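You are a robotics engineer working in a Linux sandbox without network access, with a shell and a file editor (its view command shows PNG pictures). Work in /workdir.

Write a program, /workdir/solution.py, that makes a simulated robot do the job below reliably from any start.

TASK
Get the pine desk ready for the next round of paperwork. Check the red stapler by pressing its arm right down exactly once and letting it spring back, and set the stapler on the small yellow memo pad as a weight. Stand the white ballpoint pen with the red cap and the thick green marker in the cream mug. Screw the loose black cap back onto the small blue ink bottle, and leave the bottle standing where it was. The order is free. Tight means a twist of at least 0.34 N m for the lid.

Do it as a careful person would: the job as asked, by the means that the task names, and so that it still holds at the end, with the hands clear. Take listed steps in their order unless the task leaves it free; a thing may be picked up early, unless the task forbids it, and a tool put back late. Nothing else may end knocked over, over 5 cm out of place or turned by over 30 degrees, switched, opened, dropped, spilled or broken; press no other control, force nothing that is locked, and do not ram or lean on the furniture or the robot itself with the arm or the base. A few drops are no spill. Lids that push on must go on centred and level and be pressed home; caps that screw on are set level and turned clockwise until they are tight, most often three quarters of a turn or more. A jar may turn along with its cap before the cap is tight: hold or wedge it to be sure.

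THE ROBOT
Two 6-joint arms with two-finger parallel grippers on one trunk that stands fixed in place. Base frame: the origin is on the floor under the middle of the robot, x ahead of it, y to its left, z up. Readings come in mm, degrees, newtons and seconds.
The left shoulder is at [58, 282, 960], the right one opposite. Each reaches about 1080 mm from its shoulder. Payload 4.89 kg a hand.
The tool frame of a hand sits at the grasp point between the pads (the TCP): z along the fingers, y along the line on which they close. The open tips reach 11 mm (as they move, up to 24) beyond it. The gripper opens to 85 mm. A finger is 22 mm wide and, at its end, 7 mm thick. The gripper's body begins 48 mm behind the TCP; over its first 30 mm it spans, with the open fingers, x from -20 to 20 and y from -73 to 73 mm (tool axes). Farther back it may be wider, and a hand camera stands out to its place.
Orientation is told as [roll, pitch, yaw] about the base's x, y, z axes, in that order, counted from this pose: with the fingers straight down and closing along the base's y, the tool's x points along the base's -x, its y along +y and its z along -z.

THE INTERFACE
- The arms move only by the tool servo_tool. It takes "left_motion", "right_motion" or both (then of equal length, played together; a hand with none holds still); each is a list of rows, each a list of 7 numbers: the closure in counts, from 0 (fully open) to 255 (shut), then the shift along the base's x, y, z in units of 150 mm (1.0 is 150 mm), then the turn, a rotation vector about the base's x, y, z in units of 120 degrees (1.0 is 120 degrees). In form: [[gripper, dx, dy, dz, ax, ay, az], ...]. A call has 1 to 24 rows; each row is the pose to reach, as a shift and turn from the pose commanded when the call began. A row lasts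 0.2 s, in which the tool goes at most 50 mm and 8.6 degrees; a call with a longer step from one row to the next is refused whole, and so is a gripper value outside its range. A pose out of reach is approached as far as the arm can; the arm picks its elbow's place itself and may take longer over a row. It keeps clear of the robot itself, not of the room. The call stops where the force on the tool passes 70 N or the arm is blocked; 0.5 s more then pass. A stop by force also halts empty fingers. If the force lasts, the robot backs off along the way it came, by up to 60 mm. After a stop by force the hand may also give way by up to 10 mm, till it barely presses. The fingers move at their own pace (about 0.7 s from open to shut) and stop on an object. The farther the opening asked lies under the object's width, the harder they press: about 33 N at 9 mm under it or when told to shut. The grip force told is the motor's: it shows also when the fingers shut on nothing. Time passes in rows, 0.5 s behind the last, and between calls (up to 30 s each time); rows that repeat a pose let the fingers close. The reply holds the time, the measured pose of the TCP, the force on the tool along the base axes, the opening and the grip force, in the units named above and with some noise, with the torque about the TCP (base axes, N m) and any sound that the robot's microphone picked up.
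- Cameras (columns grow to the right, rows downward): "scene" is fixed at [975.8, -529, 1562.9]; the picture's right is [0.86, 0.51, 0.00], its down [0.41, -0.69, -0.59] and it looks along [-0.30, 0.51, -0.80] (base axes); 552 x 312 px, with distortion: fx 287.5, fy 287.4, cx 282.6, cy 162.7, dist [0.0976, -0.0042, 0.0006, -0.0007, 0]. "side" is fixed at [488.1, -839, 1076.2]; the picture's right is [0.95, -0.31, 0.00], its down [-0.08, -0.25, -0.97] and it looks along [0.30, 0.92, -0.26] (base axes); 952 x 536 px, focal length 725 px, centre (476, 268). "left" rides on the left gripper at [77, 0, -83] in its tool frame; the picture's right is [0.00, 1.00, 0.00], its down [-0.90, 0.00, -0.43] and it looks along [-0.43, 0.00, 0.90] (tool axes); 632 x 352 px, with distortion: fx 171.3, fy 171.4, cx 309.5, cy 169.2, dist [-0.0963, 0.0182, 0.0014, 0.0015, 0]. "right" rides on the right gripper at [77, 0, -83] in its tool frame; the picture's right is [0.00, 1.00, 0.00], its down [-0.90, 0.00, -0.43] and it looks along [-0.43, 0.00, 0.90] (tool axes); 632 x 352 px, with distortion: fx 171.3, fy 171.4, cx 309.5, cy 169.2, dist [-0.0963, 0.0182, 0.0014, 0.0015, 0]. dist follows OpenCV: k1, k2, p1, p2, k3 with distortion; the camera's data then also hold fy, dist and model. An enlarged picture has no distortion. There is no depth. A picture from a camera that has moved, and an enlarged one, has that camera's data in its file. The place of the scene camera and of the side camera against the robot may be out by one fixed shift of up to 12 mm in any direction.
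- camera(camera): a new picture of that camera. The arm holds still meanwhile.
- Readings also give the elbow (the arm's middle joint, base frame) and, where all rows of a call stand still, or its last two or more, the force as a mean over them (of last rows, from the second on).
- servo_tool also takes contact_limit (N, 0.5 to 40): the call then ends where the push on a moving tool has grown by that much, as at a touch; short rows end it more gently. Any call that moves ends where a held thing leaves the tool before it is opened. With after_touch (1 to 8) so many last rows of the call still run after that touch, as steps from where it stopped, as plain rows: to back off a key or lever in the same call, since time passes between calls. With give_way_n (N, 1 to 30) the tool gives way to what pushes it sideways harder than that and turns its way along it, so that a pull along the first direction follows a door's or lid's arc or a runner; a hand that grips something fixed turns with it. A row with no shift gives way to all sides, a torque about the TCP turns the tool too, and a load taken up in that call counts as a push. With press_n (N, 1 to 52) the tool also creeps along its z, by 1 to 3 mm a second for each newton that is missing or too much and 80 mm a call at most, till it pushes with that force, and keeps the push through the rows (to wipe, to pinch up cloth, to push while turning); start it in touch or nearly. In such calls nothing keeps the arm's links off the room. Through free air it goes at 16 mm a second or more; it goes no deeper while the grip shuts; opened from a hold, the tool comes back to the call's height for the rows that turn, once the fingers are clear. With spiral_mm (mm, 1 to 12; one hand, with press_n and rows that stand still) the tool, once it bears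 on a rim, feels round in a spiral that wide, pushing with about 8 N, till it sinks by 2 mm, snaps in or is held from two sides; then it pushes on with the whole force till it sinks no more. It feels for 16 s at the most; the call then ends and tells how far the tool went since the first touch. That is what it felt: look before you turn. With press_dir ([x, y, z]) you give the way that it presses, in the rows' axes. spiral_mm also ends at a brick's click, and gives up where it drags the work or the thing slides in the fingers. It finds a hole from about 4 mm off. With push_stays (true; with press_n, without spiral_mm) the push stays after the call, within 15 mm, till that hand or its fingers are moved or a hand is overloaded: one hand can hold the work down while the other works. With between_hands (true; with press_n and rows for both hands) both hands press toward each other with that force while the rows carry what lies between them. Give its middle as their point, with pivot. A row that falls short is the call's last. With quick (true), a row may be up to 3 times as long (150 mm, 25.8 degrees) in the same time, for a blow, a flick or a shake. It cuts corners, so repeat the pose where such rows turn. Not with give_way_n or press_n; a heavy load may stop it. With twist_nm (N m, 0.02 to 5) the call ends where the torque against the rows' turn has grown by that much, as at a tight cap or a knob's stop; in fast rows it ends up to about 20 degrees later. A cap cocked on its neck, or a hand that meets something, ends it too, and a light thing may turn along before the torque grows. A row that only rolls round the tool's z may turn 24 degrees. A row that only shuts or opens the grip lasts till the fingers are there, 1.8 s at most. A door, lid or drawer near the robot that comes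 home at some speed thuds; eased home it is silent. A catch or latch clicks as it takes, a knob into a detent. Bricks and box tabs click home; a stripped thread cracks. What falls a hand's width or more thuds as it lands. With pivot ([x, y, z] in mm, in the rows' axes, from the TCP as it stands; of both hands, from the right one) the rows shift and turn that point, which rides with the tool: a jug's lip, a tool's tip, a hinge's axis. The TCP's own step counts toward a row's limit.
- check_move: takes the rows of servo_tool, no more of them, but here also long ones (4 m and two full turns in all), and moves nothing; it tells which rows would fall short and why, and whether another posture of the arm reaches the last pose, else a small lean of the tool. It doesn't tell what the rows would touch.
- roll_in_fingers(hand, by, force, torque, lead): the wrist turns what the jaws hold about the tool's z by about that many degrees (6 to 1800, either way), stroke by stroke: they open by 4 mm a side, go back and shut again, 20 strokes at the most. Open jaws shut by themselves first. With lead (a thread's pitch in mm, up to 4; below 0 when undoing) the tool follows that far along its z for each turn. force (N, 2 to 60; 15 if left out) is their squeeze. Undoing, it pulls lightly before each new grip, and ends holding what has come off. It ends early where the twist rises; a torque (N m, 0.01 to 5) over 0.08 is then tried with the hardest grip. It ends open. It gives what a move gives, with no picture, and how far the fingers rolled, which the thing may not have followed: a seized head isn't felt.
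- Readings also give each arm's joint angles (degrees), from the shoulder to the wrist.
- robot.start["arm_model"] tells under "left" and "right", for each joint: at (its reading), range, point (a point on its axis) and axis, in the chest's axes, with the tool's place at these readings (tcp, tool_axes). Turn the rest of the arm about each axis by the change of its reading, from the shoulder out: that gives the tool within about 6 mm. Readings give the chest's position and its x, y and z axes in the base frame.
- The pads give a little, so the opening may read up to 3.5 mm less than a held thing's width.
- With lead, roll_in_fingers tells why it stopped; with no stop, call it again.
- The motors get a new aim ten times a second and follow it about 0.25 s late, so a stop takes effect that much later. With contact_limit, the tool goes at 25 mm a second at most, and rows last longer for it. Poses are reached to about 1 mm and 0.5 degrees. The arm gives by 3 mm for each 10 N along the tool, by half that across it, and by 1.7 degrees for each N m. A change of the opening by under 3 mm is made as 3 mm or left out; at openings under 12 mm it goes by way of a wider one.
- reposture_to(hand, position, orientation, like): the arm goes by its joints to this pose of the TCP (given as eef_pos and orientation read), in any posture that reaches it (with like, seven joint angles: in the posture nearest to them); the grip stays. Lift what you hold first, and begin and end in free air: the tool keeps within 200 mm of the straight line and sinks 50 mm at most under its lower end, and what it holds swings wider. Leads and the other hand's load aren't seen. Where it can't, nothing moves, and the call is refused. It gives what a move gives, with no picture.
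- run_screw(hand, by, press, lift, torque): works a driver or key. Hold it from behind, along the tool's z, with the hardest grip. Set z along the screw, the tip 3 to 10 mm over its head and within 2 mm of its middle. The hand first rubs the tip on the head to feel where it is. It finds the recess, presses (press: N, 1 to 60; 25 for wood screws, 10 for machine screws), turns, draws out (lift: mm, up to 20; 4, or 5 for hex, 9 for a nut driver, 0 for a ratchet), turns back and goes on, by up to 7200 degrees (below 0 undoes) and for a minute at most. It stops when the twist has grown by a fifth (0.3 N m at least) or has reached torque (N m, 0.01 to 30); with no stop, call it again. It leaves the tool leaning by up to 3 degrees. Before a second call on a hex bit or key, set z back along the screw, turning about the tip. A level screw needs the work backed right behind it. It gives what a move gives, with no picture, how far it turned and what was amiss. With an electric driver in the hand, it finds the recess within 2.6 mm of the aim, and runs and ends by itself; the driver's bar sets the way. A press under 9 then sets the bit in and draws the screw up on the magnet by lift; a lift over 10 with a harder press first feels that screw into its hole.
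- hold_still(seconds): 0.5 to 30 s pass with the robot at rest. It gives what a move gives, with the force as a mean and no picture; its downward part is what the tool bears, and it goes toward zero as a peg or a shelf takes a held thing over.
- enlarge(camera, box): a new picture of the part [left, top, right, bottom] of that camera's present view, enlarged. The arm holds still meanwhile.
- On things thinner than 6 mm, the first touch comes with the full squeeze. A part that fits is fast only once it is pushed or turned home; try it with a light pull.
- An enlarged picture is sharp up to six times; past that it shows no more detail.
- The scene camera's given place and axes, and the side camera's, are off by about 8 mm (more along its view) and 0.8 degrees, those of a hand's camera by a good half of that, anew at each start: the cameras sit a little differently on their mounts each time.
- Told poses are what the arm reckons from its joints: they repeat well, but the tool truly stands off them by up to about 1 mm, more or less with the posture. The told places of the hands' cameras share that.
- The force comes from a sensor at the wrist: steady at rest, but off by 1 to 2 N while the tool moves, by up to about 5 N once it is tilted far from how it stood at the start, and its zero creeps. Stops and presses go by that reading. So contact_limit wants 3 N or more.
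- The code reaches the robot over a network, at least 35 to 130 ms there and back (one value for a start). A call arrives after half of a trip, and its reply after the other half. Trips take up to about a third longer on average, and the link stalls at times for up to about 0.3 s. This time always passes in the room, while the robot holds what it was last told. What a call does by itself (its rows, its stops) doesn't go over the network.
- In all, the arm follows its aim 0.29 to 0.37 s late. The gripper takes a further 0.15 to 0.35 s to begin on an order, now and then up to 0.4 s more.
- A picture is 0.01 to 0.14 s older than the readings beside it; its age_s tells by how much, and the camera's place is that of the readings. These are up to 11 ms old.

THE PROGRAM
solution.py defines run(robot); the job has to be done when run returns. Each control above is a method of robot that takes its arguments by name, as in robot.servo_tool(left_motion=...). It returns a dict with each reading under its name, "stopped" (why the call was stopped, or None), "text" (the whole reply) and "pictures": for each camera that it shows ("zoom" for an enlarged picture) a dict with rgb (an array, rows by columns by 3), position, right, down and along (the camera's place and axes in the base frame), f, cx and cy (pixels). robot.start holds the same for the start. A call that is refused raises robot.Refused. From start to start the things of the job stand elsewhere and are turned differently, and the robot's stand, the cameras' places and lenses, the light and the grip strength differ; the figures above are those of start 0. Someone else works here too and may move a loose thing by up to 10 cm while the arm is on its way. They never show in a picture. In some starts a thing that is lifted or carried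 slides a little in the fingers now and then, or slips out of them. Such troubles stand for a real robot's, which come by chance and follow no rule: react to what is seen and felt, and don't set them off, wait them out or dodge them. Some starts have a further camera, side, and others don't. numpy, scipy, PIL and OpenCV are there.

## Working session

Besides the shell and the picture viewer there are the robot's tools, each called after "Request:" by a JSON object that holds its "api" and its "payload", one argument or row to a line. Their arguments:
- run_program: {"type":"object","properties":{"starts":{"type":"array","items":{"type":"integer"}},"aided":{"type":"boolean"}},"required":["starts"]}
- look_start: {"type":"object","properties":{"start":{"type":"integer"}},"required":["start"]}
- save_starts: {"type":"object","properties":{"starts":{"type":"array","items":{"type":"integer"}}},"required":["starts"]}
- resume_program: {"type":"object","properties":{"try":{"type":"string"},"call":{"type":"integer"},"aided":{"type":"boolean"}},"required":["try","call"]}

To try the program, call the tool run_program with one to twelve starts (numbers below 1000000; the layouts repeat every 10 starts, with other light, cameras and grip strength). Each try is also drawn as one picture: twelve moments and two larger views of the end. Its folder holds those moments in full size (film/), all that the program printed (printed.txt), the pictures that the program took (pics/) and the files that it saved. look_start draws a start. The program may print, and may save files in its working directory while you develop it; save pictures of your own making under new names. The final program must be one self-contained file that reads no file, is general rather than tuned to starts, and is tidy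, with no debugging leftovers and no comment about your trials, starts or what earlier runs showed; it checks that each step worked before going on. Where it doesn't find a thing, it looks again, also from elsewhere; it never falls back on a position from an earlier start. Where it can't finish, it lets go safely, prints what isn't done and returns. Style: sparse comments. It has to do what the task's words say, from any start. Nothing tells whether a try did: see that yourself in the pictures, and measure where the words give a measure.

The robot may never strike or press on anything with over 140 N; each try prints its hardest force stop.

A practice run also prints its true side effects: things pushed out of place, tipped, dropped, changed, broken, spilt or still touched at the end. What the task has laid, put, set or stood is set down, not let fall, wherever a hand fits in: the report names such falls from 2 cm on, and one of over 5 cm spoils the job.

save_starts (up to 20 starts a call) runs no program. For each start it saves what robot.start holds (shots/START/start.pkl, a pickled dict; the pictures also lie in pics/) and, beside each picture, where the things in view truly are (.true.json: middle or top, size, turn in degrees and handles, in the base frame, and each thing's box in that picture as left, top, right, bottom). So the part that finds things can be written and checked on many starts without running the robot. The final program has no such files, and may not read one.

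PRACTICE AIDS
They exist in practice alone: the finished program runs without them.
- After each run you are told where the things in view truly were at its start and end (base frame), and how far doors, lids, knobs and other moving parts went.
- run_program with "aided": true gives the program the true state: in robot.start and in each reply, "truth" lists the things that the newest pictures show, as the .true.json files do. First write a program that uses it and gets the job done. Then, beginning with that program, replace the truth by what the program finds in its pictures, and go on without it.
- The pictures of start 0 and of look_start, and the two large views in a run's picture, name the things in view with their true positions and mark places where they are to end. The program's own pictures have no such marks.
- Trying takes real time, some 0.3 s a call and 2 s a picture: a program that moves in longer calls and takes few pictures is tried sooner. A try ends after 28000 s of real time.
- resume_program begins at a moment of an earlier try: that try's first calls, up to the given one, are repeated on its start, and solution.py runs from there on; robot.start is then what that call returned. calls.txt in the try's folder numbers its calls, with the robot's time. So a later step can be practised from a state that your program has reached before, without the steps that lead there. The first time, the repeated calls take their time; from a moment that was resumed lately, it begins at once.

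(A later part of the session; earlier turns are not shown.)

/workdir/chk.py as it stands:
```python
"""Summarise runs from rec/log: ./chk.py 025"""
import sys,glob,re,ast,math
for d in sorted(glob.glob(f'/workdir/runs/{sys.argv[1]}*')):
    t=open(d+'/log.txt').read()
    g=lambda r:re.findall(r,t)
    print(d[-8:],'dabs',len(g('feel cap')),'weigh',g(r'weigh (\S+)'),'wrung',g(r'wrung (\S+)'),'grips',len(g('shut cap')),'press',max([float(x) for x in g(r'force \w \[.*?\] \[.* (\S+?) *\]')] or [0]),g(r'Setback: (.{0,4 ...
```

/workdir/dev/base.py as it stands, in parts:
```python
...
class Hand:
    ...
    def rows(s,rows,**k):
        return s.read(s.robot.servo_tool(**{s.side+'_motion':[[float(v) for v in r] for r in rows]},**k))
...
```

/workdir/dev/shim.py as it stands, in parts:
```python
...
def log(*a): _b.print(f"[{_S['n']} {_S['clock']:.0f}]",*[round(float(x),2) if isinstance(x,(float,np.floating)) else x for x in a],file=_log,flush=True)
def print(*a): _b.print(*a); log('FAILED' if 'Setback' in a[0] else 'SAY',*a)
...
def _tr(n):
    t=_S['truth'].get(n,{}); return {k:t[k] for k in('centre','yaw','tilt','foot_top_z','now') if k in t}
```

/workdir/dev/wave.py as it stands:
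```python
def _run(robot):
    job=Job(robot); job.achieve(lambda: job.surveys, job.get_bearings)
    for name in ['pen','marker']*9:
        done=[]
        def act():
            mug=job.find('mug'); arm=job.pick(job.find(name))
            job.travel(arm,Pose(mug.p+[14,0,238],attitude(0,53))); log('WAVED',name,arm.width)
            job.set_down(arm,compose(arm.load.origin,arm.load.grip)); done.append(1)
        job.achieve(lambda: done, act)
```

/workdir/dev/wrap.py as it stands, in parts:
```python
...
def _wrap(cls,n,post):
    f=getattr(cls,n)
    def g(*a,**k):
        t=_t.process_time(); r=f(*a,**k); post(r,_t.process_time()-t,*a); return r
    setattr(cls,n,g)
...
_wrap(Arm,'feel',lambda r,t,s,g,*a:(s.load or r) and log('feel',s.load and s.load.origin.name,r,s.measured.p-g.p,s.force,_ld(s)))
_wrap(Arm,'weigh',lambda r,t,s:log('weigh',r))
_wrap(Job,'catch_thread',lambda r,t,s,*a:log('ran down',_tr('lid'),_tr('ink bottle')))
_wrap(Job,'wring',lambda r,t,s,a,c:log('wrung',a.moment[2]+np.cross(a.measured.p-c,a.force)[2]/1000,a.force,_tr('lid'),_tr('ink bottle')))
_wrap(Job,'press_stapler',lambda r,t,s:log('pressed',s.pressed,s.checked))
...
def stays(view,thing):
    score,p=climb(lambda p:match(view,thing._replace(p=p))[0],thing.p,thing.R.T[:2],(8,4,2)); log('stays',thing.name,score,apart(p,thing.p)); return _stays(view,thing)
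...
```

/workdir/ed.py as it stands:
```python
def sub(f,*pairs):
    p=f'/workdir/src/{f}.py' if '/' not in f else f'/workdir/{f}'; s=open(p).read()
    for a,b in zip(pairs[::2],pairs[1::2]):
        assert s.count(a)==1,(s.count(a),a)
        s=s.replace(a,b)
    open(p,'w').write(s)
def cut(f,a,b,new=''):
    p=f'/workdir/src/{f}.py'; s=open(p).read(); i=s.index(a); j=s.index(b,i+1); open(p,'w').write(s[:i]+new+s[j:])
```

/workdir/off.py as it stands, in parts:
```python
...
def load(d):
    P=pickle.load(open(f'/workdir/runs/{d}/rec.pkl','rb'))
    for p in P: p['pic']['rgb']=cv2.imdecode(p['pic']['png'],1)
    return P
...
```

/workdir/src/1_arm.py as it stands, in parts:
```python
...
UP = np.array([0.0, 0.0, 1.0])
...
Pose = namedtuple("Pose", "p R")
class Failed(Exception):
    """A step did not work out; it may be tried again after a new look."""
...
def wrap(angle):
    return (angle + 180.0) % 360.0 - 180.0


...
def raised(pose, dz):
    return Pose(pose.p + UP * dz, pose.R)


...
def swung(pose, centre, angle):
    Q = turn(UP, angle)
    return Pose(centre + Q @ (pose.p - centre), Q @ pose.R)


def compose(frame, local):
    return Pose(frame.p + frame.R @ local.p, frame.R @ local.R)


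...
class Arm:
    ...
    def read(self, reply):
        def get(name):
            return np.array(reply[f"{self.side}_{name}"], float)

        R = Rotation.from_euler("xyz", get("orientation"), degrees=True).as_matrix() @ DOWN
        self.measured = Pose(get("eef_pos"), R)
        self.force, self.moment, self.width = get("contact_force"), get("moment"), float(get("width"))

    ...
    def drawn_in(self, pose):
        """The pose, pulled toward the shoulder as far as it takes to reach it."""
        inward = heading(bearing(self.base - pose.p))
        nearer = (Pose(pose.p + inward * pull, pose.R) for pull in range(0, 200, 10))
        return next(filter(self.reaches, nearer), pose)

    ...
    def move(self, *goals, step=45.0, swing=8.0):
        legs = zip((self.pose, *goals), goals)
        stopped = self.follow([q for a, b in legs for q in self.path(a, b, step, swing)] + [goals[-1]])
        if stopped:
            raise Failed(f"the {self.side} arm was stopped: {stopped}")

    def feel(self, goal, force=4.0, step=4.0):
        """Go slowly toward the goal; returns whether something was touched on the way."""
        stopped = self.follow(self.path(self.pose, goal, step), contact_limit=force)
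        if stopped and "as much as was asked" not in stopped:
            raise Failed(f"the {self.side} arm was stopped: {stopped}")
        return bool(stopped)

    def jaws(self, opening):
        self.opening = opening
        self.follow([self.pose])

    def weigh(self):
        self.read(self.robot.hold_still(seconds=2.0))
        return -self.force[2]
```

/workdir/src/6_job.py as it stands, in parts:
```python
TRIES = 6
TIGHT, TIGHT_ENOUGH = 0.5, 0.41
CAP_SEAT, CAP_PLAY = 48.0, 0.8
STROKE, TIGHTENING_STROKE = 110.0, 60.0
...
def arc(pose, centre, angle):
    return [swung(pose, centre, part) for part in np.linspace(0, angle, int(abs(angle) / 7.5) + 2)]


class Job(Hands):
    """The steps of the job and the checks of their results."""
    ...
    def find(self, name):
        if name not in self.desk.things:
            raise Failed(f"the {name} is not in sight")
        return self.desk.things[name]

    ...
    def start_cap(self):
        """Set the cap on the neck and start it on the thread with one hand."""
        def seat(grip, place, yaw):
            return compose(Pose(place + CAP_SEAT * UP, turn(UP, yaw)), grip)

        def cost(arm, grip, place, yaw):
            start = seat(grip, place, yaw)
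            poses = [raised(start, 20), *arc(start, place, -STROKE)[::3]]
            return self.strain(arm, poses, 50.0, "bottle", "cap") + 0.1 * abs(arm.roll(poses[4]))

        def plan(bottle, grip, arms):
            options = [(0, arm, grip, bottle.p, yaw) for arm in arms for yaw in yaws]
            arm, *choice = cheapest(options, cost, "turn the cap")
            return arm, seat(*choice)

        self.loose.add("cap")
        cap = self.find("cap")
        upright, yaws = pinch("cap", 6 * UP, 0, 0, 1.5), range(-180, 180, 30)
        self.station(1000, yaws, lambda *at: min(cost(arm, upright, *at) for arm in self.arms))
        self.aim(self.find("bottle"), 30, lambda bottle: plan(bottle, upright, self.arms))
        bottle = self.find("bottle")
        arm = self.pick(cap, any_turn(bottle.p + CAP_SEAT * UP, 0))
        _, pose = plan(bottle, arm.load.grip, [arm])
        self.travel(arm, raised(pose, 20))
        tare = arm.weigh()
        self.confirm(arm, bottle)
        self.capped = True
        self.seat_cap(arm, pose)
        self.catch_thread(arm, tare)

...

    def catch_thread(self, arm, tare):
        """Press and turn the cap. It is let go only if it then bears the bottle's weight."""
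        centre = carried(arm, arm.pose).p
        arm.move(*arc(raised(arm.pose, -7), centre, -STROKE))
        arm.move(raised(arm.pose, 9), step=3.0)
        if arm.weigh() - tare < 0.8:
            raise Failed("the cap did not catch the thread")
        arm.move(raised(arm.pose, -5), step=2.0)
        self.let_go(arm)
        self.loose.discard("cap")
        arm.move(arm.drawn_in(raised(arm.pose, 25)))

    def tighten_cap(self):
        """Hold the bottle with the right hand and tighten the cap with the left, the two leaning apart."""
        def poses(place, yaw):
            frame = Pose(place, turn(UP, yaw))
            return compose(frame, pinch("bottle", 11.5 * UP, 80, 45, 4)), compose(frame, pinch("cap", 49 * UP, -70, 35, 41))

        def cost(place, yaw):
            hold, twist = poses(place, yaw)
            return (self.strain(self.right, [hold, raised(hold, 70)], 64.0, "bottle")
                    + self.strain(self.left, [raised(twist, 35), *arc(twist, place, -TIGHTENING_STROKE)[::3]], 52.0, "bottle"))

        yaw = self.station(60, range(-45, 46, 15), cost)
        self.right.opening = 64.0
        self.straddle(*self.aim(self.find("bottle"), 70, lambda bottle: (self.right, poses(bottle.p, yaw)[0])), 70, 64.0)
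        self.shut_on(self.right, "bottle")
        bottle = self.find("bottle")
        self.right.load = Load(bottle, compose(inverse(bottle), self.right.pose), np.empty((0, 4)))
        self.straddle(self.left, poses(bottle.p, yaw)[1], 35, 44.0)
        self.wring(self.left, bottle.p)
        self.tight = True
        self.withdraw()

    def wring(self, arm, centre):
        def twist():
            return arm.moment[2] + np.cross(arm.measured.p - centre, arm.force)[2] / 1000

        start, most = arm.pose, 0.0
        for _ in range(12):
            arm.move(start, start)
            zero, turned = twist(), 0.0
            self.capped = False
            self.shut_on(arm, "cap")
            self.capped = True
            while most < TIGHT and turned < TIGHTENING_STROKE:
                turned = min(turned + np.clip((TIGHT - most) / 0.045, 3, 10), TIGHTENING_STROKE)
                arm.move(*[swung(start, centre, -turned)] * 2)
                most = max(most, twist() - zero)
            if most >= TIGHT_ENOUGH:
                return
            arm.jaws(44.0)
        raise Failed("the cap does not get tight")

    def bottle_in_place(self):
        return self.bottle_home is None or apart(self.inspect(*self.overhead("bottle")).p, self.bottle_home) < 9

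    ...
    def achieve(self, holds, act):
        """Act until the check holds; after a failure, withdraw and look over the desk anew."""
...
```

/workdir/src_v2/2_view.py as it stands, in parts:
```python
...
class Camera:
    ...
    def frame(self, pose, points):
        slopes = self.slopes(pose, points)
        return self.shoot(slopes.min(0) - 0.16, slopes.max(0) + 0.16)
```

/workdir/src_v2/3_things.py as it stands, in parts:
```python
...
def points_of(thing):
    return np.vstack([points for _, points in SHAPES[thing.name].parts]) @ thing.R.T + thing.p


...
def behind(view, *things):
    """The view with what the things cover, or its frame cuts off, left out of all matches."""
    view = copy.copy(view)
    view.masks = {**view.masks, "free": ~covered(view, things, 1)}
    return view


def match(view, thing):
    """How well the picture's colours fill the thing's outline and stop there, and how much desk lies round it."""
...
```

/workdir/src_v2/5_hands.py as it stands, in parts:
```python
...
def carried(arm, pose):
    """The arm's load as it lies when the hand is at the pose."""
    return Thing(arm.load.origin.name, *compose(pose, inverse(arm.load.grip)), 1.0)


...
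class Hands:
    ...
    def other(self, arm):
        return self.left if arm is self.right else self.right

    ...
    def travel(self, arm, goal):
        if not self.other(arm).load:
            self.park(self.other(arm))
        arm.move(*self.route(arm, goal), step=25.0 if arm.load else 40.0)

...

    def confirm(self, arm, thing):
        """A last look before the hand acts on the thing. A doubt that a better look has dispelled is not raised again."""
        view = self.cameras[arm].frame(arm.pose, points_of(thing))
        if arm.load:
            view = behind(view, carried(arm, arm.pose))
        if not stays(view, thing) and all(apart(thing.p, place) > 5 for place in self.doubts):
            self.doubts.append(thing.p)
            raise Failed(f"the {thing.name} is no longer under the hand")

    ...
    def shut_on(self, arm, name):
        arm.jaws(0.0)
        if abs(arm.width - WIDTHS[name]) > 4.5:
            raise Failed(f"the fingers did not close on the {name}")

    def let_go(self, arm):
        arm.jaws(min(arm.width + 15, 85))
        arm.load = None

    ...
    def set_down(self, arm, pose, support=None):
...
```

```bash
cd /workdir && ./ev 026 "EVENT slide|FAILED" 120 40; for d in runs/026*; do grep WAVED $d/log.txt | awk '{printf "%s ", $NF}'; echo; done
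```

```text
== 026_start17
[70 147] EVENT slide marker [ 23.6 -19.3 90.7] tilt 0 z [747, 762] w 0 down [0.2 0.3 0.9]
[70 147] FAILED Setback: the right arm was stopped: stopped in row 8 (right hand): the held thing left the tool; the com
[104 202] EVENT slide marker [ 19. -61.2 105.9] tilt 60 z [744, 765] w 0 down [0.1 0.2 1. ]
[104 202] FAILED Setback: the right arm was stopped: stopped in row 7 (right hand): the held thing left the tool; the co
[198 378] EVENT slide ballpoint pen [-35.4 0.1 90.9] tilt 90 z [745, 759] w 0 down [-0.3 -0. 1. ]
[198 378] FAILED Setback: the right arm was stopped: stopped in row 4 (right hand): the held thing left the tool; the co
[245 466] EVENT slide marker [-1.2 -0.8 2.3] tilt 98 z [762, 782] w 14.8 down [-0.3 -0. 1. ]
[269 513] EVENT slide marker [-0.6 2.2 1.7] tilt 82 z [761, 782] w 14.8 down [-0.3 -0. 1. ]
[304 581] EVENT slide ballpoint pen [-0. 0.1 2.8] tilt 160 z [858, 992] w 9.2 down [0.8 0. 0.6]
[306 588] EVENT slide ballpoint pen [-0.2 0.6 -2.8] tilt 90 z [746, 759] w 9.2 down [-0.3 -0. 1. ]
[340 652] EVENT slide marker [0.2 0.6 2.8] tilt 71 z [859, 995] w 14.4 down [0.8 0. 0.6]
== 026_start23
[73 158] EVENT slide marker [-0.8 0.4 2.2] tilt 72 z [860, 995] w 14.8 down [ 0.8 -0. 0.6]
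[100 218] EVENT slide marker [-17.2 63.4 76.6] tilt 120 z [743, 765] w 0 down [-0.3 0. 1. ]
[100 218] FAILED Setback: the right arm was stopped: stopped in row 19 (right hand): the held thing left the tool; the c
[160 329] EVENT slide marker [-29.2 17.5 110.4] tilt 60 z [743, 765] w 0 down [-0.3 0. 1. ]
[160 329] FAILED Setback: the right arm was stopped: stopped in row 5 (right hand): the held thing left the tool; the co
[218 436] EVENT slide marker [-1.6 -1.6 3.7] tilt 95 z [858, 993] w 15.1 down [ 0.8 -0. 0.6]
[230 457] EVENT slide ballpoint pen [-69.8 28.8 90.4] tilt 90 z [745, 758] w 0 down [-0.1 0.3 1. ]
[230 457] FAILED Setback: the right arm was stopped: stopped in row 7 (right hand): the held thing left the tool; the co
[337 667] EVENT slide ballpoint pen [-0.1 0.5 1.9] tilt 93 z [759, 776] w 9.2 down [-0.2 0. 1. ]
[338 669] EVENT slide ballpoint pen [ 0.4 0.2 -2. ] tilt 90 z [747, 757] w 9.2 down [-0.3 0. 1. ]
== 026_start32
[34 70] EVENT slide ballpoint pen [-35.4 8.9 77.8] tilt 90 z [741, 755] w 0 down [-0.2 0.1 1. ]
[34 70] FAILED Setback: the right arm was stopped: stopped in row 4 (right hand): the held thing left the tool; the comm
[65 120] FAILED Setback: the pen is no longer under the hand
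[111 204] EVENT slide marker [-37.5 -24.3 107.3] tilt 0 z [743, 757] w 0 down [-0.2 -0. 1. ]
[111 204] FAILED Setback: the right arm was stopped: stopped in row 5 (right hand): the held thing left the tool; the co
[157 291] EVENT slide ballpoint pen [-1.7 -0.7 -0. ] tilt 159 z [856, 990] w 10.3 down [0.8 0. 0.6]
[158 296] EVENT slide ballpoint pen [1.6 1.3 0.4] tilt 91 z [759, 775] w 10.3 down [-0.3 0. 1. ]
[169 318] EVENT slide marker [-1.9 0.9 3.2] tilt 74 z [856, 992] w 14.8 down [ 0.8 -0. 0.6]
[181 344] EVENT slide ballpoint pen [-1.2 -1.3 0.4] tilt 158 z [856, 988] w 9.2 down [ 0.8 -0. 0.6]
[193 371] EVENT slide marker [-1. -0.7 1.7] tilt 69 z [856, 991] w 14.8 down [0.8 0. 0.6]
[194 376] EVENT slide marker [-12.6 22.9 107.1] tilt 120 z [740, 761] w 0 down [-0.3 -0. 1. ]
[194 376] FAILED Setback: the right arm was stopped: stopped in row 19 (right hand): the held thing left the tool; the c
[240 464] EVENT slide ballpoint pen [-1. -1.3 0.9] tilt 158 z [855, 987] w 9.2 down [ 0.8 -0. 0.6]
[241 469] EVENT slide ballpoint pen [-0.8 0.6 7.3] tilt 97 z [744, 774] w 9.2 down [-0.3 0. 1. ]
[242 471] EVENT slide ballpoint pen [ 1.7 0.6 -7.2] tilt 90 z [742, 755] w 9.2 down [-0.3 -0. 1. ]
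[252 491] EVENT slide marker [-1.2 1. 1.2] tilt 111 z [858, 992] w 14.8 down [ 0.8 -0. 0.6]
10.4 16.4 10.4 16.4 10.4 16.4 10.4 16.4 10.4 16.4 10.4 16.4 10.4 16.4 9.2 16.4 9.2 14.4 
10.4 16.5 10.4 14.8 10.4 16.5 16.5 10.4 16.5 10.4 15.1 9.5 16.5 10.4 16.5 10.4 16.5 9.2 16.5 
10.3 16.3 10.3 14.8 9.2 14.8 16.3 9.2 14.8 14.4 10.3 16.3 10.3 15.1 10.3 16.3 10.3 16.1 10.3 16.1 
```

```bash
cd /workdir
python3 - <<'E'
from ed import sub, cut
sub('6_job','''        arm.move(raised(arm.pose, 9), step=3.0)
''','''        arm.move(raised(arm.pose, 14), step=4.0)
''','''        arm.move(raised(arm.pose, -5), step=2.0)
''','''        arm.feel(raised(arm.pose, -14), step=3.0)
''')
sub('5_hands','''    def set_down(self, arm, pose, support=None):
        name = arm.load.origin.name
        self.travel(arm, raised(pose, 20))
''','''    def set_down(self, arm, pose, support=None, hover=20):
        name = arm.load.origin.name
        self.travel(arm, arm.drawn_in(raised(pose, hover)))
''')
sub('6_job',"self.set_down(arm, compose(arm.load.origin, arm.load.grip))","self.set_down(arm, compose(arm.load.origin, arm.load.grip), hover=60)")
E
cat >> dev/wrap.py <<'E'
_wring=Job.wring
def _wr(s,arm,c):
    m=arm.move; rows=[]
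    def mv(*a,**k):
        m(*a,**k); o=s.other(arm)
        rows.append(f"{arm.moment[2]+np.cross(arm.measured.p-c,arm.force)[2]/1000:.2f}/{o.moment[2]+np.cross(o.measured.p-c,o.force)[2]/1000:.2f}@{wrap(_tr('lid').get('yaw',0)-_tr('ink bottle').get('yaw',0)):.0f},{_tr('ink bottle').get('yaw',0):.0f}")
    arm.move=mv
    try: _wring(s,arm,c)
    finally: del arm.move; log('TW',_S.get('ff'),' '.join(rows[-12:]).replace('0.','.'))
Job.wring=_wr
E
cat > dev/cap.py <<'E'
def _run(robot):
    job=Job(robot); job.achieve(lambda: job.surveys, job.get_bearings); job.achieve(lambda: job.tight, job.screw_cap)
E
./mk dev/cap.py; grep -h "shut cap\|shut bottle" runs/025_start33/log.txt | cut -c1-100; for d in runs/019* runs/02[015]*; do grep -h "shut cap" $d/log.txt | tail -1 | sed -E 's/.*\(/(/' | tr '\n' ' '; done
```

```text
[33 68] shut cap l [793  64 770] y-30 t-0 29.5 [ 0.  -0.1  0.6] (27.7, 0.2)
[53 109] shut bottle r [831 250 773] y80 t45 43.6 [ 0.9  0.2 -1.5] (0.0, 27.4)
[57 116] shut cap l [830 276 812] y-70 t35 29.5 [ 0.8 -0.5  0.6] (27.4, 27.4)
[67 134] shut cap l [830 276 812] y-70 t35 29.5 [ 0.8 -1.   1.2] (27.8, 27.7)
[77 150] shut cap l [830 276 812] y-70 t35 29.5 [ 0.8 -1.1  0.6] (27.7, 28.0)
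[92 173] shut cap l [830 276 812] y-70 t35 29.5 [-1.4 -1.8  1.5] (27.7, 24.9)
(24.5, 24.4) (24.6, 24.6) (32.0, 31.4) (41.8, 41.1) (29.6, 29.4) (25.0, 23.5) (31.8, 31.3) (41.7, 41.3) (37.8, 37.7) (27.2, 23.8) (30.3, 30.6) (34.6, 0.1) (33.6, 33.5) (38.0, 37.1) (33.9, 33.8) (31.6, 30.9) (43.2, 42.5) (30.1, 29.7) (35.6, 34.6) (37.9, 37.4) (37.9, 38.1) (34.8, 34.7) (31.8, 31.7) (27.7, 24.9) 
```

Request:
{"api": "run_program", "payload": {
  "starts": [33,15],
  "aided": true
}}

```text
start 33: the program ran to its end; ended at 171 s after 88 calls; force stops 0; side effects: none; picture: runs/027_start33/film.png
truly, at the start (base frame, mm): stapler arm middle [882.0, -78.0, 782.0], turned to -0.0 degrees (shut 0.0, open 7.0); stapler middle [888.0, -79.0, 763.0], turned -97.0 degrees; memo pad middle [928.0, 87.0, 750.0], turned -97.0 degrees; ballpoint pen middle [766.0, -174.0, 750.0], turned 83.0 degrees; mug top [806.0, -271.0, 753.0], turned -97.0 degrees; marker middle [815.0, -573.0, 753.0], turned 9.0 degrees; ink bottle middle [834.0, 265.0, 772.0], turned -176.0 degrees; mug middle [803.0, -289.0, 793.0], turned -97.0 degrees; lid middle [794.0, 63.0, 751.0], turned -97.0 degrees
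truly, at the end (base frame, mm): stapler arm middle [882.0, -78.0, 782.0], turned to -0.0 degrees (shut 0.0, open 7.0); stapler middle [888.0, -79.0, 763.0], turned -97.0 degrees; memo pad middle [928.0, 87.0, 750.0], turned -97.0 degrees; ballpoint pen middle [766.0, -174.0, 750.0], turned 83.0 degrees; mug top [806.0, -271.0, 753.0], turned -97.0 degrees; marker middle [815.0, -573.0, 753.0], turned 9.0 degrees; ink bottle middle [834.0, 266.0, 772.0], turned -177.0 degrees; mug middle [803.0, -289.0, 793.0], turned -97.0 degrees; lid middle [834.0, 266.0, 797.0], turned 91.0 degrees
truly, parts that move: stapler arm turns from 0 (shut) to 7 (open) degrees: -0 at the start, -0 to -0 on the way, -0 at the end; blue phone stand back rest turns from 10 (shut) to 84 (open) degrees: 27 at the start, 27 to 27 on the way, 27 at the end; mouse left button slides from 0 (shut) to 2 (open) mm: -0 at the start, -0 to -0 on the way, -0 at the end; mouse right button slides from 0 (shut) to 2 (open) mm: -0 at the start, -0 to -0 on the way, -0 at the end; memo holder jaw turns from 0 (shut) to 25 (open) degrees: -0 at the start, -0 to -0 on the way, -0 at the end; answering machine page key slides from 0 (shut) to 2 (open) mm: -0 at the start, -0 to -0 on the way, -0 at the end; keyboard number pad zero key slides from 0 (shut) to 3 (open) mm: -0 at the start, -0 to -0 on the way, -0 at the end; keyboard right key slides from 0 (shut) to 3 (open) mm: -0 at the start, -0 to -0 on the way, -0 at the end

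start 15: the program ran to its end; ended at 194 s after 106 calls; force stops 0; side effects: none; picture: runs/027_start15/film.png
truly, at the start (base frame, mm): stapler arm middle [848.0, 122.0, 789.0], turned to -0.0 degrees (shut 0.0, open 7.0); stapler middle [854.0, 123.0, 770.0], turned -85.0 degrees; memo pad middle [859.0, 294.0, 757.0], turned -85.0 degrees; ballpoint pen middle [754.0, 5.0, 757.0], turned 95.0 degrees; mug top [812.0, -82.0, 760.0], turned -85.0 degrees; marker middle [940.0, -311.0, 760.0], turned 173.0 degrees; ink bottle middle [723.0, 398.0, 779.0], turned -110.0 degrees; mug middle [813.0, -99.0, 800.0], turned -85.0 degrees; lid middle [733.0, 243.0, 758.0], turned -85.0 degrees; green phone stand back rest middle [955.0, 390.0, 803.0], turned to 27.0 degrees (shut 10.0, open 84.0); green phone stand middle [956.0, 390.0, 760.0], turned -85.0 degrees; keyboard control key middle [1004.0, 339.0, 773.0], slid to -0.0 (shut 0.0, open 3.0); keyboard shift key middle [1025.0, 338.0, 773.0], slid to -0.0 (shut 0.0, open 3.0); keyboard z key middle [1027.0, 307.0, 773.0], slid to -0.0 (shut 0.0, open 3.0); keyboard x key middle [1029.0, 288.0, 773.0], slid to -0.0 (shut 0.0, open 3.0); keyboard c key middle [1031.0, 269.0, 773.0], slid to -0.0 (shut 0.0, open 3.0)
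truly, at the end (base frame, mm): stapler arm middle [848.0, 122.0, 789.0], turned to -0.0 degrees (shut 0.0, open 7.0); stapler middle [854.0, 123.0, 770.0], turned -85.0 degrees; memo pad middle [859.0, 294.0, 757.0], turned -85.0 degrees; ballpoint pen middle [754.0, 5.0, 757.0], turned 95.0 degrees; mug top [812.0, -82.0, 760.0], turned -85.0 degrees; marker middle [940.0, -311.0, 760.0], turned 173.0 degrees; ink bottle middle [775.0, 317.0, 779.0], turned -132.0 degrees; lid middle [775.0, 317.0, 804.0], turned 78.0 degrees
truly, parts that move: stapler arm turns from 0 (shut) to 7 (open) degrees: -0 at the start, -0 to -0 on the way, -0 at the end; green phone stand back rest turns from 10 (shut) to 84 (open) degrees: 27 at the start, 27 to 27 on the way, 27 at the end; keyboard control key slides from 0 (shut) to 3 (open) mm: -0 at the start, -0 to -0 on the way, -0 at the end; keyboard shift key slides from 0 (shut) to 3 (open) mm: -0 at the start, -0 to -0 on the way, -0 at the end; keyboard z key slides from 0 (shut) to 3 (open) mm: -0 at the start, -0 to -0 on the way, -0 at the end; keyboard x key slides from 0 (shut) to 3 (open) mm: -0 at the start, -0 to -0 on the way, -0 at the end; keyboard c key slides from 0 (shut) to 3 (open) mm: -0 at the start, -0 to -0 on the way, -0 at the end; pine desk right first drawer slides from 0 (shut) to 400 (open) mm: 0 at the start, 0 to 0 on the way, 0 at the end
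```

```bash
cd /workdir && python3 chk.py 027; ./ev 027 "EVENT|TW" 330 10
```

```text
_start15 dabs 3 weigh ['0.2', '1.4'] wrung ['0.81'] grips 5 press 0 [] []
_start33 dabs 3 weigh ['0.1', '1.5'] wrung ['0.38'] grips 4 press 0 [] []
== 027_start33
[80 157] TW (27.5, 26.9) -.15/.06@-9,-177 -.14/.06@-19,-177 -.14/.06@-29,-177 -.16/.06@-39,-177 -.19/.06@-49,-177 -.08/.06@-59,-177 -.12/.06@-59,-177 -.10/.06@-69,-177 .04/.06@-78,-178 .19/.06@-85,-178 .32/.06@-89,-178 .38/.06@-92,-178
== 027_start15
[98 179] TW (24.4, 22.2) -.06/-.08@-109,-115 .21/-.08@-109,-115 .16/-.08@-119,-115 .15/-.08@-129,-115 .37/-.08@-138,-116 .44/-.08@-144,-117 .26/-.08@-144,-123 .11/-.08@-145,-129 .43/-.08@-147,-132 .48/-.08@-149,-133 .22/-.08@-148,-132 .81/-.08@-150,-134
```

```bash
cd /workdir
python3 - <<'E'
from ed import sub, cut
sub('1_arm','''        self.measured = Pose(get("eef_pos"), R)
''','''        self.reply, self.measured = reply, Pose(get("eef_pos"), R)
''')
sub('6_job','''    def wring(self, arm, centre):
        def twist():
            return arm.moment[2] + np.cross(arm.measured.p - centre, arm.force)[2] / 1000
''','''    def wring(self, arm, holder, centre):
        """Turn the cap until the twist is felt in the hand that holds the bottle, whose sensor is at rest."""
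        def twist():
            holder.read(arm.reply)
            return -holder.moment[2] - np.cross(holder.measured.p - centre, holder.force)[2] / 1000
''',"self.wring(self.left, bottle.p)","self.wring(self.left, self.right, bottle.p)")
sub('dev/wrap.py',"def _wr(s,arm,c):","def _wr(s,arm,h,c):","_wring(s,arm,c)","_wring(s,arm,h,c)","o=s.other(arm)\n","o=s.other(arm); o.read(arm.reply)\n","lambda r,t,s,a,c:log('wrung'","lambda r,t,s,a,h,c:log('wrung'")
E
./mk dev/cap.py
```

```text
(no output)
```

Request:
{"api": "run_program", "payload": {
  "starts": [33,15,16,21],
  "aided": true
}}

```text
start 33: the program ran to its end; ended at 169 s after 88 calls; force stops 0; side effects: none; picture: runs/028_start33/film.png
truly, at the start (base frame, mm): stapler arm middle [882.0, -78.0, 782.0], turned to -0.0 degrees (shut 0.0, open 7.0); stapler middle [888.0, -79.0, 763.0], turned -97.0 degrees; memo pad middle [928.0, 87.0, 750.0], turned -97.0 degrees; ballpoint pen middle [766.0, -174.0, 750.0], turned 83.0 degrees; mug top [806.0, -271.0, 753.0], turned -97.0 degrees; marker middle [815.0, -573.0, 753.0], turned 9.0 degrees; ink bottle middle [834.0, 265.0, 772.0], turned -176.0 degrees; mug middle [803.0, -289.0, 793.0], turned -97.0 degrees; lid middle [794.0, 63.0, 751.0], turned -97.0 degrees
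truly, at the end (base frame, mm): stapler arm middle [882.0, -78.0, 782.0], turned to -0.0 degrees (shut 0.0, open 7.0); stapler middle [888.0, -79.0, 763.0], turned -97.0 degrees; memo pad middle [928.0, 87.0, 750.0], turned -97.0 degrees; ballpoint pen middle [766.0, -174.0, 750.0], turned 83.0 degrees; mug top [806.0, -271.0, 753.0], turned -97.0 degrees; marker middle [815.0, -573.0, 753.0], turned 9.0 degrees; ink bottle middle [834.0, 265.0, 772.0], turned -177.0 degrees; mug middle [803.0, -289.0, 793.0], turned -97.0 degrees; lid middle [834.0, 265.0, 797.0], turned 95.0 degrees
truly, parts that move: stapler arm turns from 0 (shut) to 7 (open) degrees: -0 at the start, -0 to -0 on the way, -0 at the end; blue phone stand back rest turns from 10 (shut) to 84 (open) degrees: 27 at the start, 27 to 27 on the way, 27 at the end; mouse left button slides from 0 (shut) to 2 (open) mm: -0 at the start, -0 to -0 on the way, -0 at the end; mouse right button slides from 0 (shut) to 2 (open) mm: -0 at the start, -0 to -0 on the way, -0 at the end; memo holder jaw turns from 0 (shut) to 25 (open) degrees: -0 at the start, -0 to -0 on the way, -0 at the end; answering machine page key slides from 0 (shut) to 2 (open) mm: -0 at the start, -0 to -0 on the way, -0 at the end; keyboard number pad zero key slides from 0 (shut) to 3 (open) mm: -0 at the start, -0 to -0 on the way, -0 at the end; keyboard right key slides from 0 (shut) to 3 (open) mm: -0 at the start, -0 to -0 on the way, -0 at the end

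start 15: the program ran to its end; ended at 191 s after 107 calls; force stops 0; side effects: ink bottle n1 was pushed out of place; picture: runs/028_start15/film.png
truly, at the start (base frame, mm): stapler arm middle [848.0, 122.0, 789.0], turned to -0.0 degrees (shut 0.0, open 7.0); stapler middle [854.0, 123.0, 770.0], turned -85.0 degrees; memo pad middle [859.0, 294.0, 757.0], turned -85.0 degrees; ballpoint pen middle [754.0, 5.0, 757.0], turned 95.0 degrees; mug top [812.0, -82.0, 760.0], turned -85.0 degrees; marker middle [940.0, -311.0, 760.0], turned 173.0 degrees; ink bottle middle [723.0, 398.0, 779.0], turned -110.0 degrees; mug middle [813.0, -99.0, 800.0], turned -85.0 degrees; lid middle [733.0, 243.0, 758.0], turned -85.0 degrees; green phone stand back rest middle [955.0, 390.0, 803.0], turned to 27.0 degrees (shut 10.0, open 84.0); green phone stand middle [956.0, 390.0, 760.0], turned -85.0 degrees; keyboard control key middle [1004.0, 339.0, 773.0], slid to -0.0 (shut 0.0, open 3.0); keyboard shift key middle [1025.0, 338.0, 773.0], slid to -0.0 (shut 0.0, open 3.0); keyboard z key middle [1027.0, 307.0, 773.0], slid to -0.0 (shut 0.0, open 3.0); keyboard x key middle [1029.0, 288.0, 773.0], slid to -0.0 (shut 0.0, open 3.0); keyboard c key middle [1031.0, 269.0, 773.0], slid to -0.0 (shut 0.0, open 3.0)
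truly, at the end (base frame, mm): stapler arm middle [848.0, 122.0, 789.0], turned to -0.0 degrees (shut 0.0, open 7.0); stapler middle [854.0, 123.0, 770.0], turned -85.0 degrees; memo pad middle [859.0, 294.0, 757.0], turned -85.0 degrees; ballpoint pen middle [754.0, 5.0, 757.0], turned 95.0 degrees; mug top [812.0, -82.0, 760.0], turned -85.0 degrees; marker middle [940.0, -311.0, 760.0], turned 173.0 degrees; ink bottle middle [751.0, 276.0, 779.0], turned -115.0 degrees; lid middle [751.0, 276.0, 804.0], turned 101.0 degrees
truly, parts that move: stapler arm turns from 0 (shut) to 7 (open) degrees: -0 at the start, -0 to -0 on the way, -0 at the end; green phone stand back rest turns from 10 (shut) to 84 (open) degrees: 27 at the start, 27 to 27 on the way, 27 at the end; keyboard control key slides from 0 (shut) to 3 (open) mm: -0 at the start, -0 to -0 on the way, -0 at the end; keyboard shift key slides from 0 (shut) to 3 (open) mm: -0 at the start, -0 to -0 on the way, -0 at the end; keyboard z key slides from 0 (shut) to 3 (open) mm: -0 at the start, -0 to -0 on the way, -0 at the end; keyboard x key slides from 0 (shut) to 3 (open) mm: -0 at the start, -0 to -0 on the way, -0 at the end; keyboard c key slides from 0 (shut) to 3 (open) mm: -0 at the start, -0 to -0 on the way, -0 at the end; pine desk right first drawer slides from 0 (shut) to 400 (open) mm: 0 at the start, 0 to 0 on the way, 0 at the end

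start 16: the program ran to its end; ended at 203 s after 108 calls; force stops 0; side effects: none; picture: runs/028_start16/film.png
truly, at the start (base frame, mm): stapler arm middle [907.0, -30.0, 782.0], turned to -0.0 degrees (shut 0.0, open 7.0); stapler middle [913.0, -30.0, 763.0], turned -94.0 degrees; memo pad middle [946.0, 138.0, 750.0], turned -94.0 degrees; ballpoint pen middle [794.0, -130.0, 751.0], turned 86.0 degrees; mug top [837.0, -225.0, 753.0], turned -94.0 degrees; marker middle [885.0, -394.0, 753.0], turned -126.0 degrees; ink bottle middle [946.0, 352.0, 772.0], turned -72.0 degrees; mug middle [836.0, -243.0, 793.0], turned -94.0 degrees; lid middle [813.0, 108.0, 751.0], turned -94.0 degrees
truly, at the end (base frame, mm): stapler arm middle [907.0, -30.0, 782.0], turned to -0.0 degrees (shut 0.0, open 7.0); stapler middle [913.0, -30.0, 763.0], turned -94.0 degrees; memo pad middle [946.0, 138.0, 750.0], turned -94.0 degrees; ballpoint pen middle [794.0, -130.0, 751.0], turned 86.0 degrees; mug top [837.0, -225.0, 753.0], turned -94.0 degrees; marker middle [885.0, -394.0, 753.0], turned -126.0 degrees; ink bottle middle [817.0, 318.0, 772.0], turned -98.0 degrees; lid middle [817.0, 318.0, 797.0], turned 37.0 degrees; mug middle [836.0, -243.0, 793.0], turned -94.0 degrees
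truly, parts that move: stapler arm turns from 0 (shut) to 7 (open) degrees: -0 at the start, -0 to -0 on the way, -0 at the end; blue phone stand back rest turns from 10 (shut) to 84 (open) degrees: 27 at the start, 27 to 27 on the way, 27 at the end; mouse left button slides from 0 (shut) to 2 (open) mm: -0 at the start, -0 to -0 on the way, -0 at the end; mouse right button slides from 0 (shut) to 2 (open) mm: -0 at the start, -0 to -0 on the way, -0 at the end; memo holder jaw turns from 0 (shut) to 25 (open) degrees: -0 at the start, -0 to -0 on the way, -0 at the end; keyboard number pad zero key slides from 0 (shut) to 3 (open) mm: -0 at the start, -0 to -0 on the way, -0 at the end; keyboard number pad three key slides from 0 (shut) to 3 (open) mm: -0 at the start, -0 to -0 on the way, -0 at the end; keyboard number pad two key slides from 0 (shut) to 3 (open) mm: -0 at the start, -0 to -0 on the way, -0 at the end

start 21: the program ran to its end; ended at 240 s after 133 calls; force stops 0; side effects: none; picture: runs/028_start21/film.png
truly, at the start (base frame, mm): stapler arm middle [856.0, -113.0, 779.0], turned to -0.0 degrees (shut 0.0, open 7.0); stapler middle [862.0, -113.0, 759.0], turned -97.0 degrees; memo pad middle [902.0, 53.0, 746.0], turned -97.0 degrees; ballpoint pen middle [740.0, -209.0, 747.0], turned 83.0 degrees; mug top [779.0, -305.0, 749.0], turned -97.0 degrees; marker middle [841.0, -496.0, 750.0], turned 117.0 degrees; ink bottle middle [935.0, 262.0, 769.0], turned -4.0 degrees; mug middle [777.0, -323.0, 790.0], turned -97.0 degrees; blue phone stand back rest middle [962.0, -412.0, 793.0], turned to 27.0 degrees (shut 10.0, open 84.0); blue phone stand middle [962.0, -412.0, 749.0], turned -112.0 degrees; keyboard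 number pad zero key middle [1011.0, -280.0, 762.0], slid to -0.0 (shut 0.0, open 3.0); keyboard right key middle [1015.0, -245.0, 762.0], slid to -0.0 (shut 0.0, open 3.0); keyboard down key middle [1018.0, -227.0, 762.0], slid to -0.0 (shut 0.0, open 3.0); keyboard number pad three key middle [1026.0, -320.0, 762.0], slid to -0.0 (shut 0.0, open 3.0); keyboard number pad two key middle [1028.0, -301.0, 762.0], slid to -0.0 (shut 0.0, open 3.0); keyboard number pad one key middle [1030.0, -282.0, 762.0], slid to -0.0 (shut 0.0, open 3.0)
truly, at the end (base frame, mm): stapler arm middle [856.0, -113.0, 779.0], turned to -0.0 degrees (shut 0.0, open 7.0); stapler middle [862.0, -113.0, 759.0], turned -97.0 degrees; memo pad middle [902.0, 53.0, 746.0], turned -97.0 degrees; ballpoint pen middle [740.0, -209.0, 747.0], turned 83.0 degrees; mug top [779.0, -305.0, 749.0], turned -97.0 degrees; marker middle [841.0, -496.0, 750.0], turned 117.0 degrees; ink bottle middle [816.0, 211.0, 769.0], turned 5.0 degrees; mug middle [777.0, -323.0, 790.0], turned -97.0 degrees; lid middle [816.0, 211.0, 793.0], turned 100.0 degrees
truly, parts that move: stapler arm turns from 0 (shut) to 7 (open) degrees: -0 at the start, -0 to -0 on the way, -0 at the end; blue phone stand back rest turns from 10 (shut) to 84 (open) degrees: 27 at the start, 27 to 27 on the way, 27 at the end; keyboard number pad zero key slides from 0 (shut) to 3 (open) mm: -0 at the start, -0 to -0 on the way, -0 at the end; keyboard right key slides from 0 (shut) to 3 (open) mm: -0 at the start, -0 to -0 on the way, -0 at the end; keyboard down key slides from 0 (shut) to 3 (open) mm: -0 at the start, -0 to -0 on the way, -0 at the end; keyboard number pad three key slides from 0 (shut) to 3 (open) mm: -0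 at the start, -0 to -0 on the way, -0 at the end; keyboard number pad two key slides from 0 (shut) to 3 (open) mm: -0 at the start, -0 to -0 on the way, -0 at the end; keyboard number pad one key slides from 0 (shut) to 3 (open) mm: -0 at the start, -0 to -0 on the way, -0 at the end
```

```bash
cd /workdir && python3 chk.py 028; ./ev 028 "EVENT|TW" 330 14
```

```text
_start15 dabs 4 weigh ['-0.0', '1.6'] wrung ['0.64'] grips 4 press 0 [] []
_start16 dabs 3 weigh ['-0.3', '1.2'] wrung ['0.28'] grips 4 press 0 [] []
_start21 dabs 15 weigh ['0.2', '1.1'] wrung ['0.57'] grips 4 press 0 [] []
_start33 dabs 3 weigh ['-0.6', '1.3'] wrung ['0.2'] grips 4 press 0 [] []
== 028_start33
[80 154] TW (27.7, 27.6) -.07/.04@-10,-177 -.13/.05@-20,-177 -.13/-.02@-30,-177 -.12/.06@-40,-177 -.12/.02@-49,-177 -.12/.01@-59,-177 -.14/-.04@-60,-177 -.07/.08@-60,-177 -.09/.02@-70,-177 .03/-.10@-78,-177 .14/-.24@-84,-178 .20/-.45@-88,-178
== 028_start15
[99 176] TW (24.3, 23.7) .08/-.06@-88,-110 .05/-.08@-96,-110 -.01/-.13@-105,-110 .02/-.07@-108,-110 .26/-.10@-108,-110 .28/-.01@-116,-110 .23/-.12@-124,-110 .34/-.23@-130,-112 .49/-.42@-136,-114 .45/-.33@-139,-115 .56/-.58@-142,-116 .64/-.69@-145,-116
== 028_start16
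[96 181] EVENT slide ink bottle [ 1.7 0.1 -1.7] tilt 1 z [746, 799] w 43.6 down [0.7 0. 0.7]
[97 183] EVENT slide ink bottle [-1.3 -0.4 1.3] tilt 0 z [746, 799] w 43.6 down [0.7 0. 0.7]
[100 186] TW (25, 22.7) .03/-.11@168,-81 .11/-.14@159,-81 .27/-.18@150,-81 .44/-.40@141,-81 .53/-.47@137,-81 .51/-.52@136,-82 .52/-.55@134,-84 .52/-.56@135,-87 .42/-.44@135,-91 .19/-.23@135,-94 .20/-.27@135,-97 .28/-.31@135,-99
== 028_start21
[125 224] TW (27.2, 23.5) .09/.06@125,20 .08/.07@117,20 .18/.01@110,20 .38/-.27@103,19 .44/-.34@100,19 .51/-.36@97,19 .52/-.30@96,17 .41/-.32@96,14 .18/-.04@97,10 .19/-.06@97,7 .43/-.30@96,5 .57/-.42@95,4
```

```bash
cd /workdir
cat > solution.py <<'E'
import numpy as np
np.set_printoptions(precision=3,suppress=True,linewidth=200)
def run(robot):
    def g(r): return [*r['left_contact_force'],*r['left_moment'],r['left_eef_pos'][2]]
    for s in (0.5,3):
        print(s,np.std([g(robot.hold_still(seconds=s)) for _ in range(14)],0))
    print('rows',np.std([g(robot.servo_tool(left_motion=[[0]*7]*8)) for _ in range(14)],0))
    for name,row in (('updown',[0,0,0,.06,0,0,0]),):
        out=[]
        for i in range(14):
            robot.servo_tool(left_motion=[(np.array(row)*(-1)**i).tolist()]*2)
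            out.append(g(robot.hold_still(seconds=2)))
        print(name,np.std(out,0),np.array(out)[:,2])
E
```

```text
(no output)
```

Request:
{"api": "run_program", "payload": {
  "starts": [21],
  "aided": true
}}

```text
start 21: the program ran to its end; ended at 149 s after 70 calls; force stops 0; side effects: none; picture: runs/029_start21/film.png
truly, at the start (base frame, mm): stapler arm middle [856.0, -113.0, 779.0], turned to -0.0 degrees (shut 0.0, open 7.0); stapler middle [862.0, -113.0, 759.0], turned -97.0 degrees; memo pad middle [902.0, 53.0, 746.0], turned -97.0 degrees; ballpoint pen middle [740.0, -209.0, 747.0], turned 83.0 degrees; mug top [779.0, -305.0, 749.0], turned -97.0 degrees; marker middle [841.0, -496.0, 750.0], turned 117.0 degrees; ink bottle middle [935.0, 262.0, 769.0], turned -4.0 degrees; mug middle [777.0, -323.0, 790.0], turned -97.0 degrees; blue phone stand back rest middle [962.0, -412.0, 793.0], turned to 27.0 degrees (shut 10.0, open 84.0); blue phone stand middle [962.0, -412.0, 749.0], turned -112.0 degrees; keyboard number pad zero key middle [1011.0, -280.0, 762.0], slid to -0.0 (shut 0.0, open 3.0); keyboard right key middle [1015.0, -245.0, 762.0], slid to -0.0 (shut 0.0, open 3.0); keyboard down key middle [1018.0, -227.0, 762.0], slid to -0.0 (shut 0.0, open 3.0); keyboard number pad three key middle [1026.0, -320.0, 762.0], slid to -0.0 (shut 0.0, open 3.0); keyboard number pad two key middle [1028.0, -301.0, 762.0], slid to -0.0 (shut 0.0, open 3.0); keyboard number pad one key middle [1030.0, -282.0, 762.0], slid to -0.0 (shut 0.0, open 3.0)
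truly, at the end (base frame, mm): stapler arm middle [856.0, -113.0, 779.0], turned to -0.0 degrees (shut 0.0, open 7.0); stapler middle [862.0, -113.0, 759.0], turned -97.0 degrees; memo pad middle [902.0, 53.0, 746.0], turned -97.0 degrees; ballpoint pen middle [740.0, -209.0, 747.0], turned 83.0 degrees; mug top [779.0, -305.0, 749.0], turned -97.0 degrees; marker middle [841.0, -496.0, 750.0], turned 117.0 degrees; ink bottle middle [935.0, 262.0, 769.0], turned -4.0 degrees; mug middle [777.0, -323.0, 790.0], turned -97.0 degrees; blue phone stand back rest middle [962.0, -412.0, 793.0], turned to 27.0 degrees (shut 10.0, open 84.0); blue phone stand middle [962.0, -412.0, 749.0], turned -112.0 degrees; keyboard number pad zero key middle [1011.0, -280.0, 762.0], slid to -0.0 (shut 0.0, open 3.0); keyboard right key middle [1015.0, -245.0, 762.0], slid to -0.0 (shut 0.0, open 3.0); keyboard down key middle [1018.0, -227.0, 762.0], slid to -0.0 (shut 0.0, open 3.0); keyboard number pad three key middle [1026.0, -320.0, 762.0], slid to -0.0 (shut 0.0, open 3.0); keyboard number pad two key middle [1028.0, -301.0, 762.0], slid to -0.0 (shut 0.0, open 3.0); keyboard number pad one key middle [1030.0, -282.0, 762.0], slid to -0.0 (shut 0.0, open 3.0)
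truly, parts that move: stapler arm turns from 0 (shut) to 7 (open) degrees: -0 at the start, -0 to -0 on the way, -0 at the end; blue phone stand back rest turns from 10 (shut) to 84 (open) degrees: 27 at the start, 27 to 27 on the way, 27 at the end; keyboard number pad zero key slides from 0 (shut) to 3 (open) mm: -0 at the start, -0 to -0 on the way, -0 at the end; keyboard right key slides from 0 (shut) to 3 (open) mm: -0 at the start, -0 to -0 on the way, -0 at the end; keyboard down key slides from 0 (shut) to 3 (open) mm: -0 at the start, -0 to -0 on the way, -0 at the end; keyboard number pad three key slides from 0 (shut) to 3 (open) mm: -0 at the start, -0 to -0 on the way, -0 at the end; keyboard number pad two key slides from 0 (shut) to 3 (open) mm: -0 at the start, -0 to -0 on the way, -0 at the end; keyboard number pad one key slides from 0 (shut) to 3 (open) mm: -0 at the start, -0 to -0 on the way, -0 at the end
0.5 [0.158 0.198 0.175 0.027 0.023 0.    0.   ]
3 [0.154 0.119 0.13  0.017 0.02  0.    0.   ]
rows [0.13  0.115 0.151 0.017 0.016 0.003 0.   ]
updown [0.268 0.29  0.464 0.041 0.04  0.013 4.455] [-0.3  1.3 -0.1  0.6 -0.2  0.4  0.5  0.5 -0.2 -0.2 -0.1  0.  -0.5 -0.1]
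```

```bash
cd /workdir
python3 - <<'E'
from ed import sub, cut
sub('1_arm','''        self.reply, self.measured = reply, Pose(get("eef_pos"), R)
''','''        self.measured = Pose(get("eef_pos"), R)
''','''    def weigh(self):
        self.read(self.robot.hold_still(seconds=2.0))
        return -self.force[2]
''','''    def twist(self, centre, seconds=0.5):
        """The clockwise torque (N m) on the hand about the upright through the centre."""
        self.read(self.robot.hold_still(seconds=seconds))
        return -self.moment[2] - np.cross(self.measured.p - centre, self.force)[2] / 1000
''')
cut('6_job',"    def catch_thread(self","    def tighten_cap(self",'''    def catch_thread(self, arm):
        """Press and turn the cap. It is let go only if a light pull then brings the bottle along."""
        centre = carried(arm, arm.pose).p
        bottle = self.find("bottle")._replace(p=np.r_[centre[:2], self.desk.z])
        arm.move(*arc(raised(arm.pose, -7), centre, -STROKE))
        arm.move(raised(arm.pose, 19), step=4.0)
        view = self.glance(arm, bottle)
        if match(view, bottle) >= match(view, bottle._replace(p=bottle.p + 13 * UP)):
            raise Failed("the cap did not catch the thread")
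        arm.feel(raised(arm.pose, -22), step=3.0)
        self.let_go(arm)
        self.loose.discard("cap")
        arm.move(arm.drawn_in(raised(arm.pose, 25)))

''')
cut('6_job',"    def wring(self","    def bottle_in_place(self",'''    def wring(self, arm, holder, centre):
        """Turn the cap home. The twist is read at the hand that holds the bottle, as a sensor at rest reads truer."""
        start, zero = arm.pose, holder.twist(centre, 3.0)
        most, turned, hard_steps = 0.0, TIGHTENING_STROKE, 0
        for _ in range(72):
            if turned == TIGHTENING_STROKE:
                arm.jaws(44.0)
                arm.move(start)
                self.capped = False
                self.shut_on(arm, "cap")
                self.capped, turned = True, 0.0
            hard_steps += most > SNUG
            turned = min(turned + (3 if hard_steps else 10), TIGHTENING_STROKE)
            arm.move(swung(start, centre, -turned))
            most = max(most, holder.twist(centre) - zero)
            if most >= TIGHT or hard_steps == 10:
                break
        if most < TIGHT_ENOUGH:
            raise Failed("the cap does not get tight")

''')
sub('6_job',"TIGHT, TIGHT_ENOUGH = 0.5, 0.41","SNUG, TIGHT_ENOUGH, TIGHT = 0.18, 0.38, 0.52",
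"        tare = arm.weigh()\n","","self.catch_thread(arm, tare)","self.catch_thread(arm)",'11.5 * UP','16 * UP')
sub('5_hands','''    def confirm(self, arm, thing):
''','''    def glance(self, arm, thing):
        view = self.cameras[arm].frame(arm.pose, points_of(thing))
        return behind(view, carried(arm, arm.pose)) if arm.load else view

    def confirm(self, arm, thing):
''','''        view = self.cameras[arm].frame(arm.pose, points_of(thing))
        if arm.load:
            view = behind(view, carried(arm, arm.pose))
        if not stays(view, thing) and''','''        if not stays(self.glance(arm, thing), thing) and''')
s=open('dev/wrap.py').read()
s=s[:s.index("_wring=Job.wring")].replace("_wrap(Arm,'weigh',lambda r,t,s:log('weigh',r))\n","")
s+='''_TW=[]
_wrap(Arm,'twist',lambda r,t,s,*a:_TW.append((r,f"@{wrap(_tr('lid').get('yaw',0)-_tr('ink bottle').get('yaw',0)):.0f},{_tr('ink bottle').get('yaw',0):.0f}")))
_wring=Job.wring
def _wr(s,*a):
    _TW.clear()
    try: _wring(s,*a)
    finally: log('TW',f"most {max(x for x,_ in _TW)-_TW[0][0]:.2f}",_S.get('ff'),' '.join(f"{100*(x-_TW[0][0]):.0f}{y}" for x,y in _TW[-13:]))
Job.wring=_wr
_wrap(Hands,'glance',lambda r,t,s,a,b:b.name=='bottle' and a.load and log('pull',f"{match(r,b)[0]:.2f}/{match(r,b._replace(p=b.p+13*UP))[0]:.2f}"))
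'''
open('dev/wrap.py','w').write(s)
s=open('chk.py').read().replace("'weigh',g(r'weigh (\\S+)'),'wrung',g(r'wrung (\\S+)')","'pull',*g(r'pull (\\S+)'),'most',*g(r'most (\\S+ \\(\\d+)')")
open('chk.py','w').write(s)
E
./mk dev/cap.py
```

```text
(no output)
```

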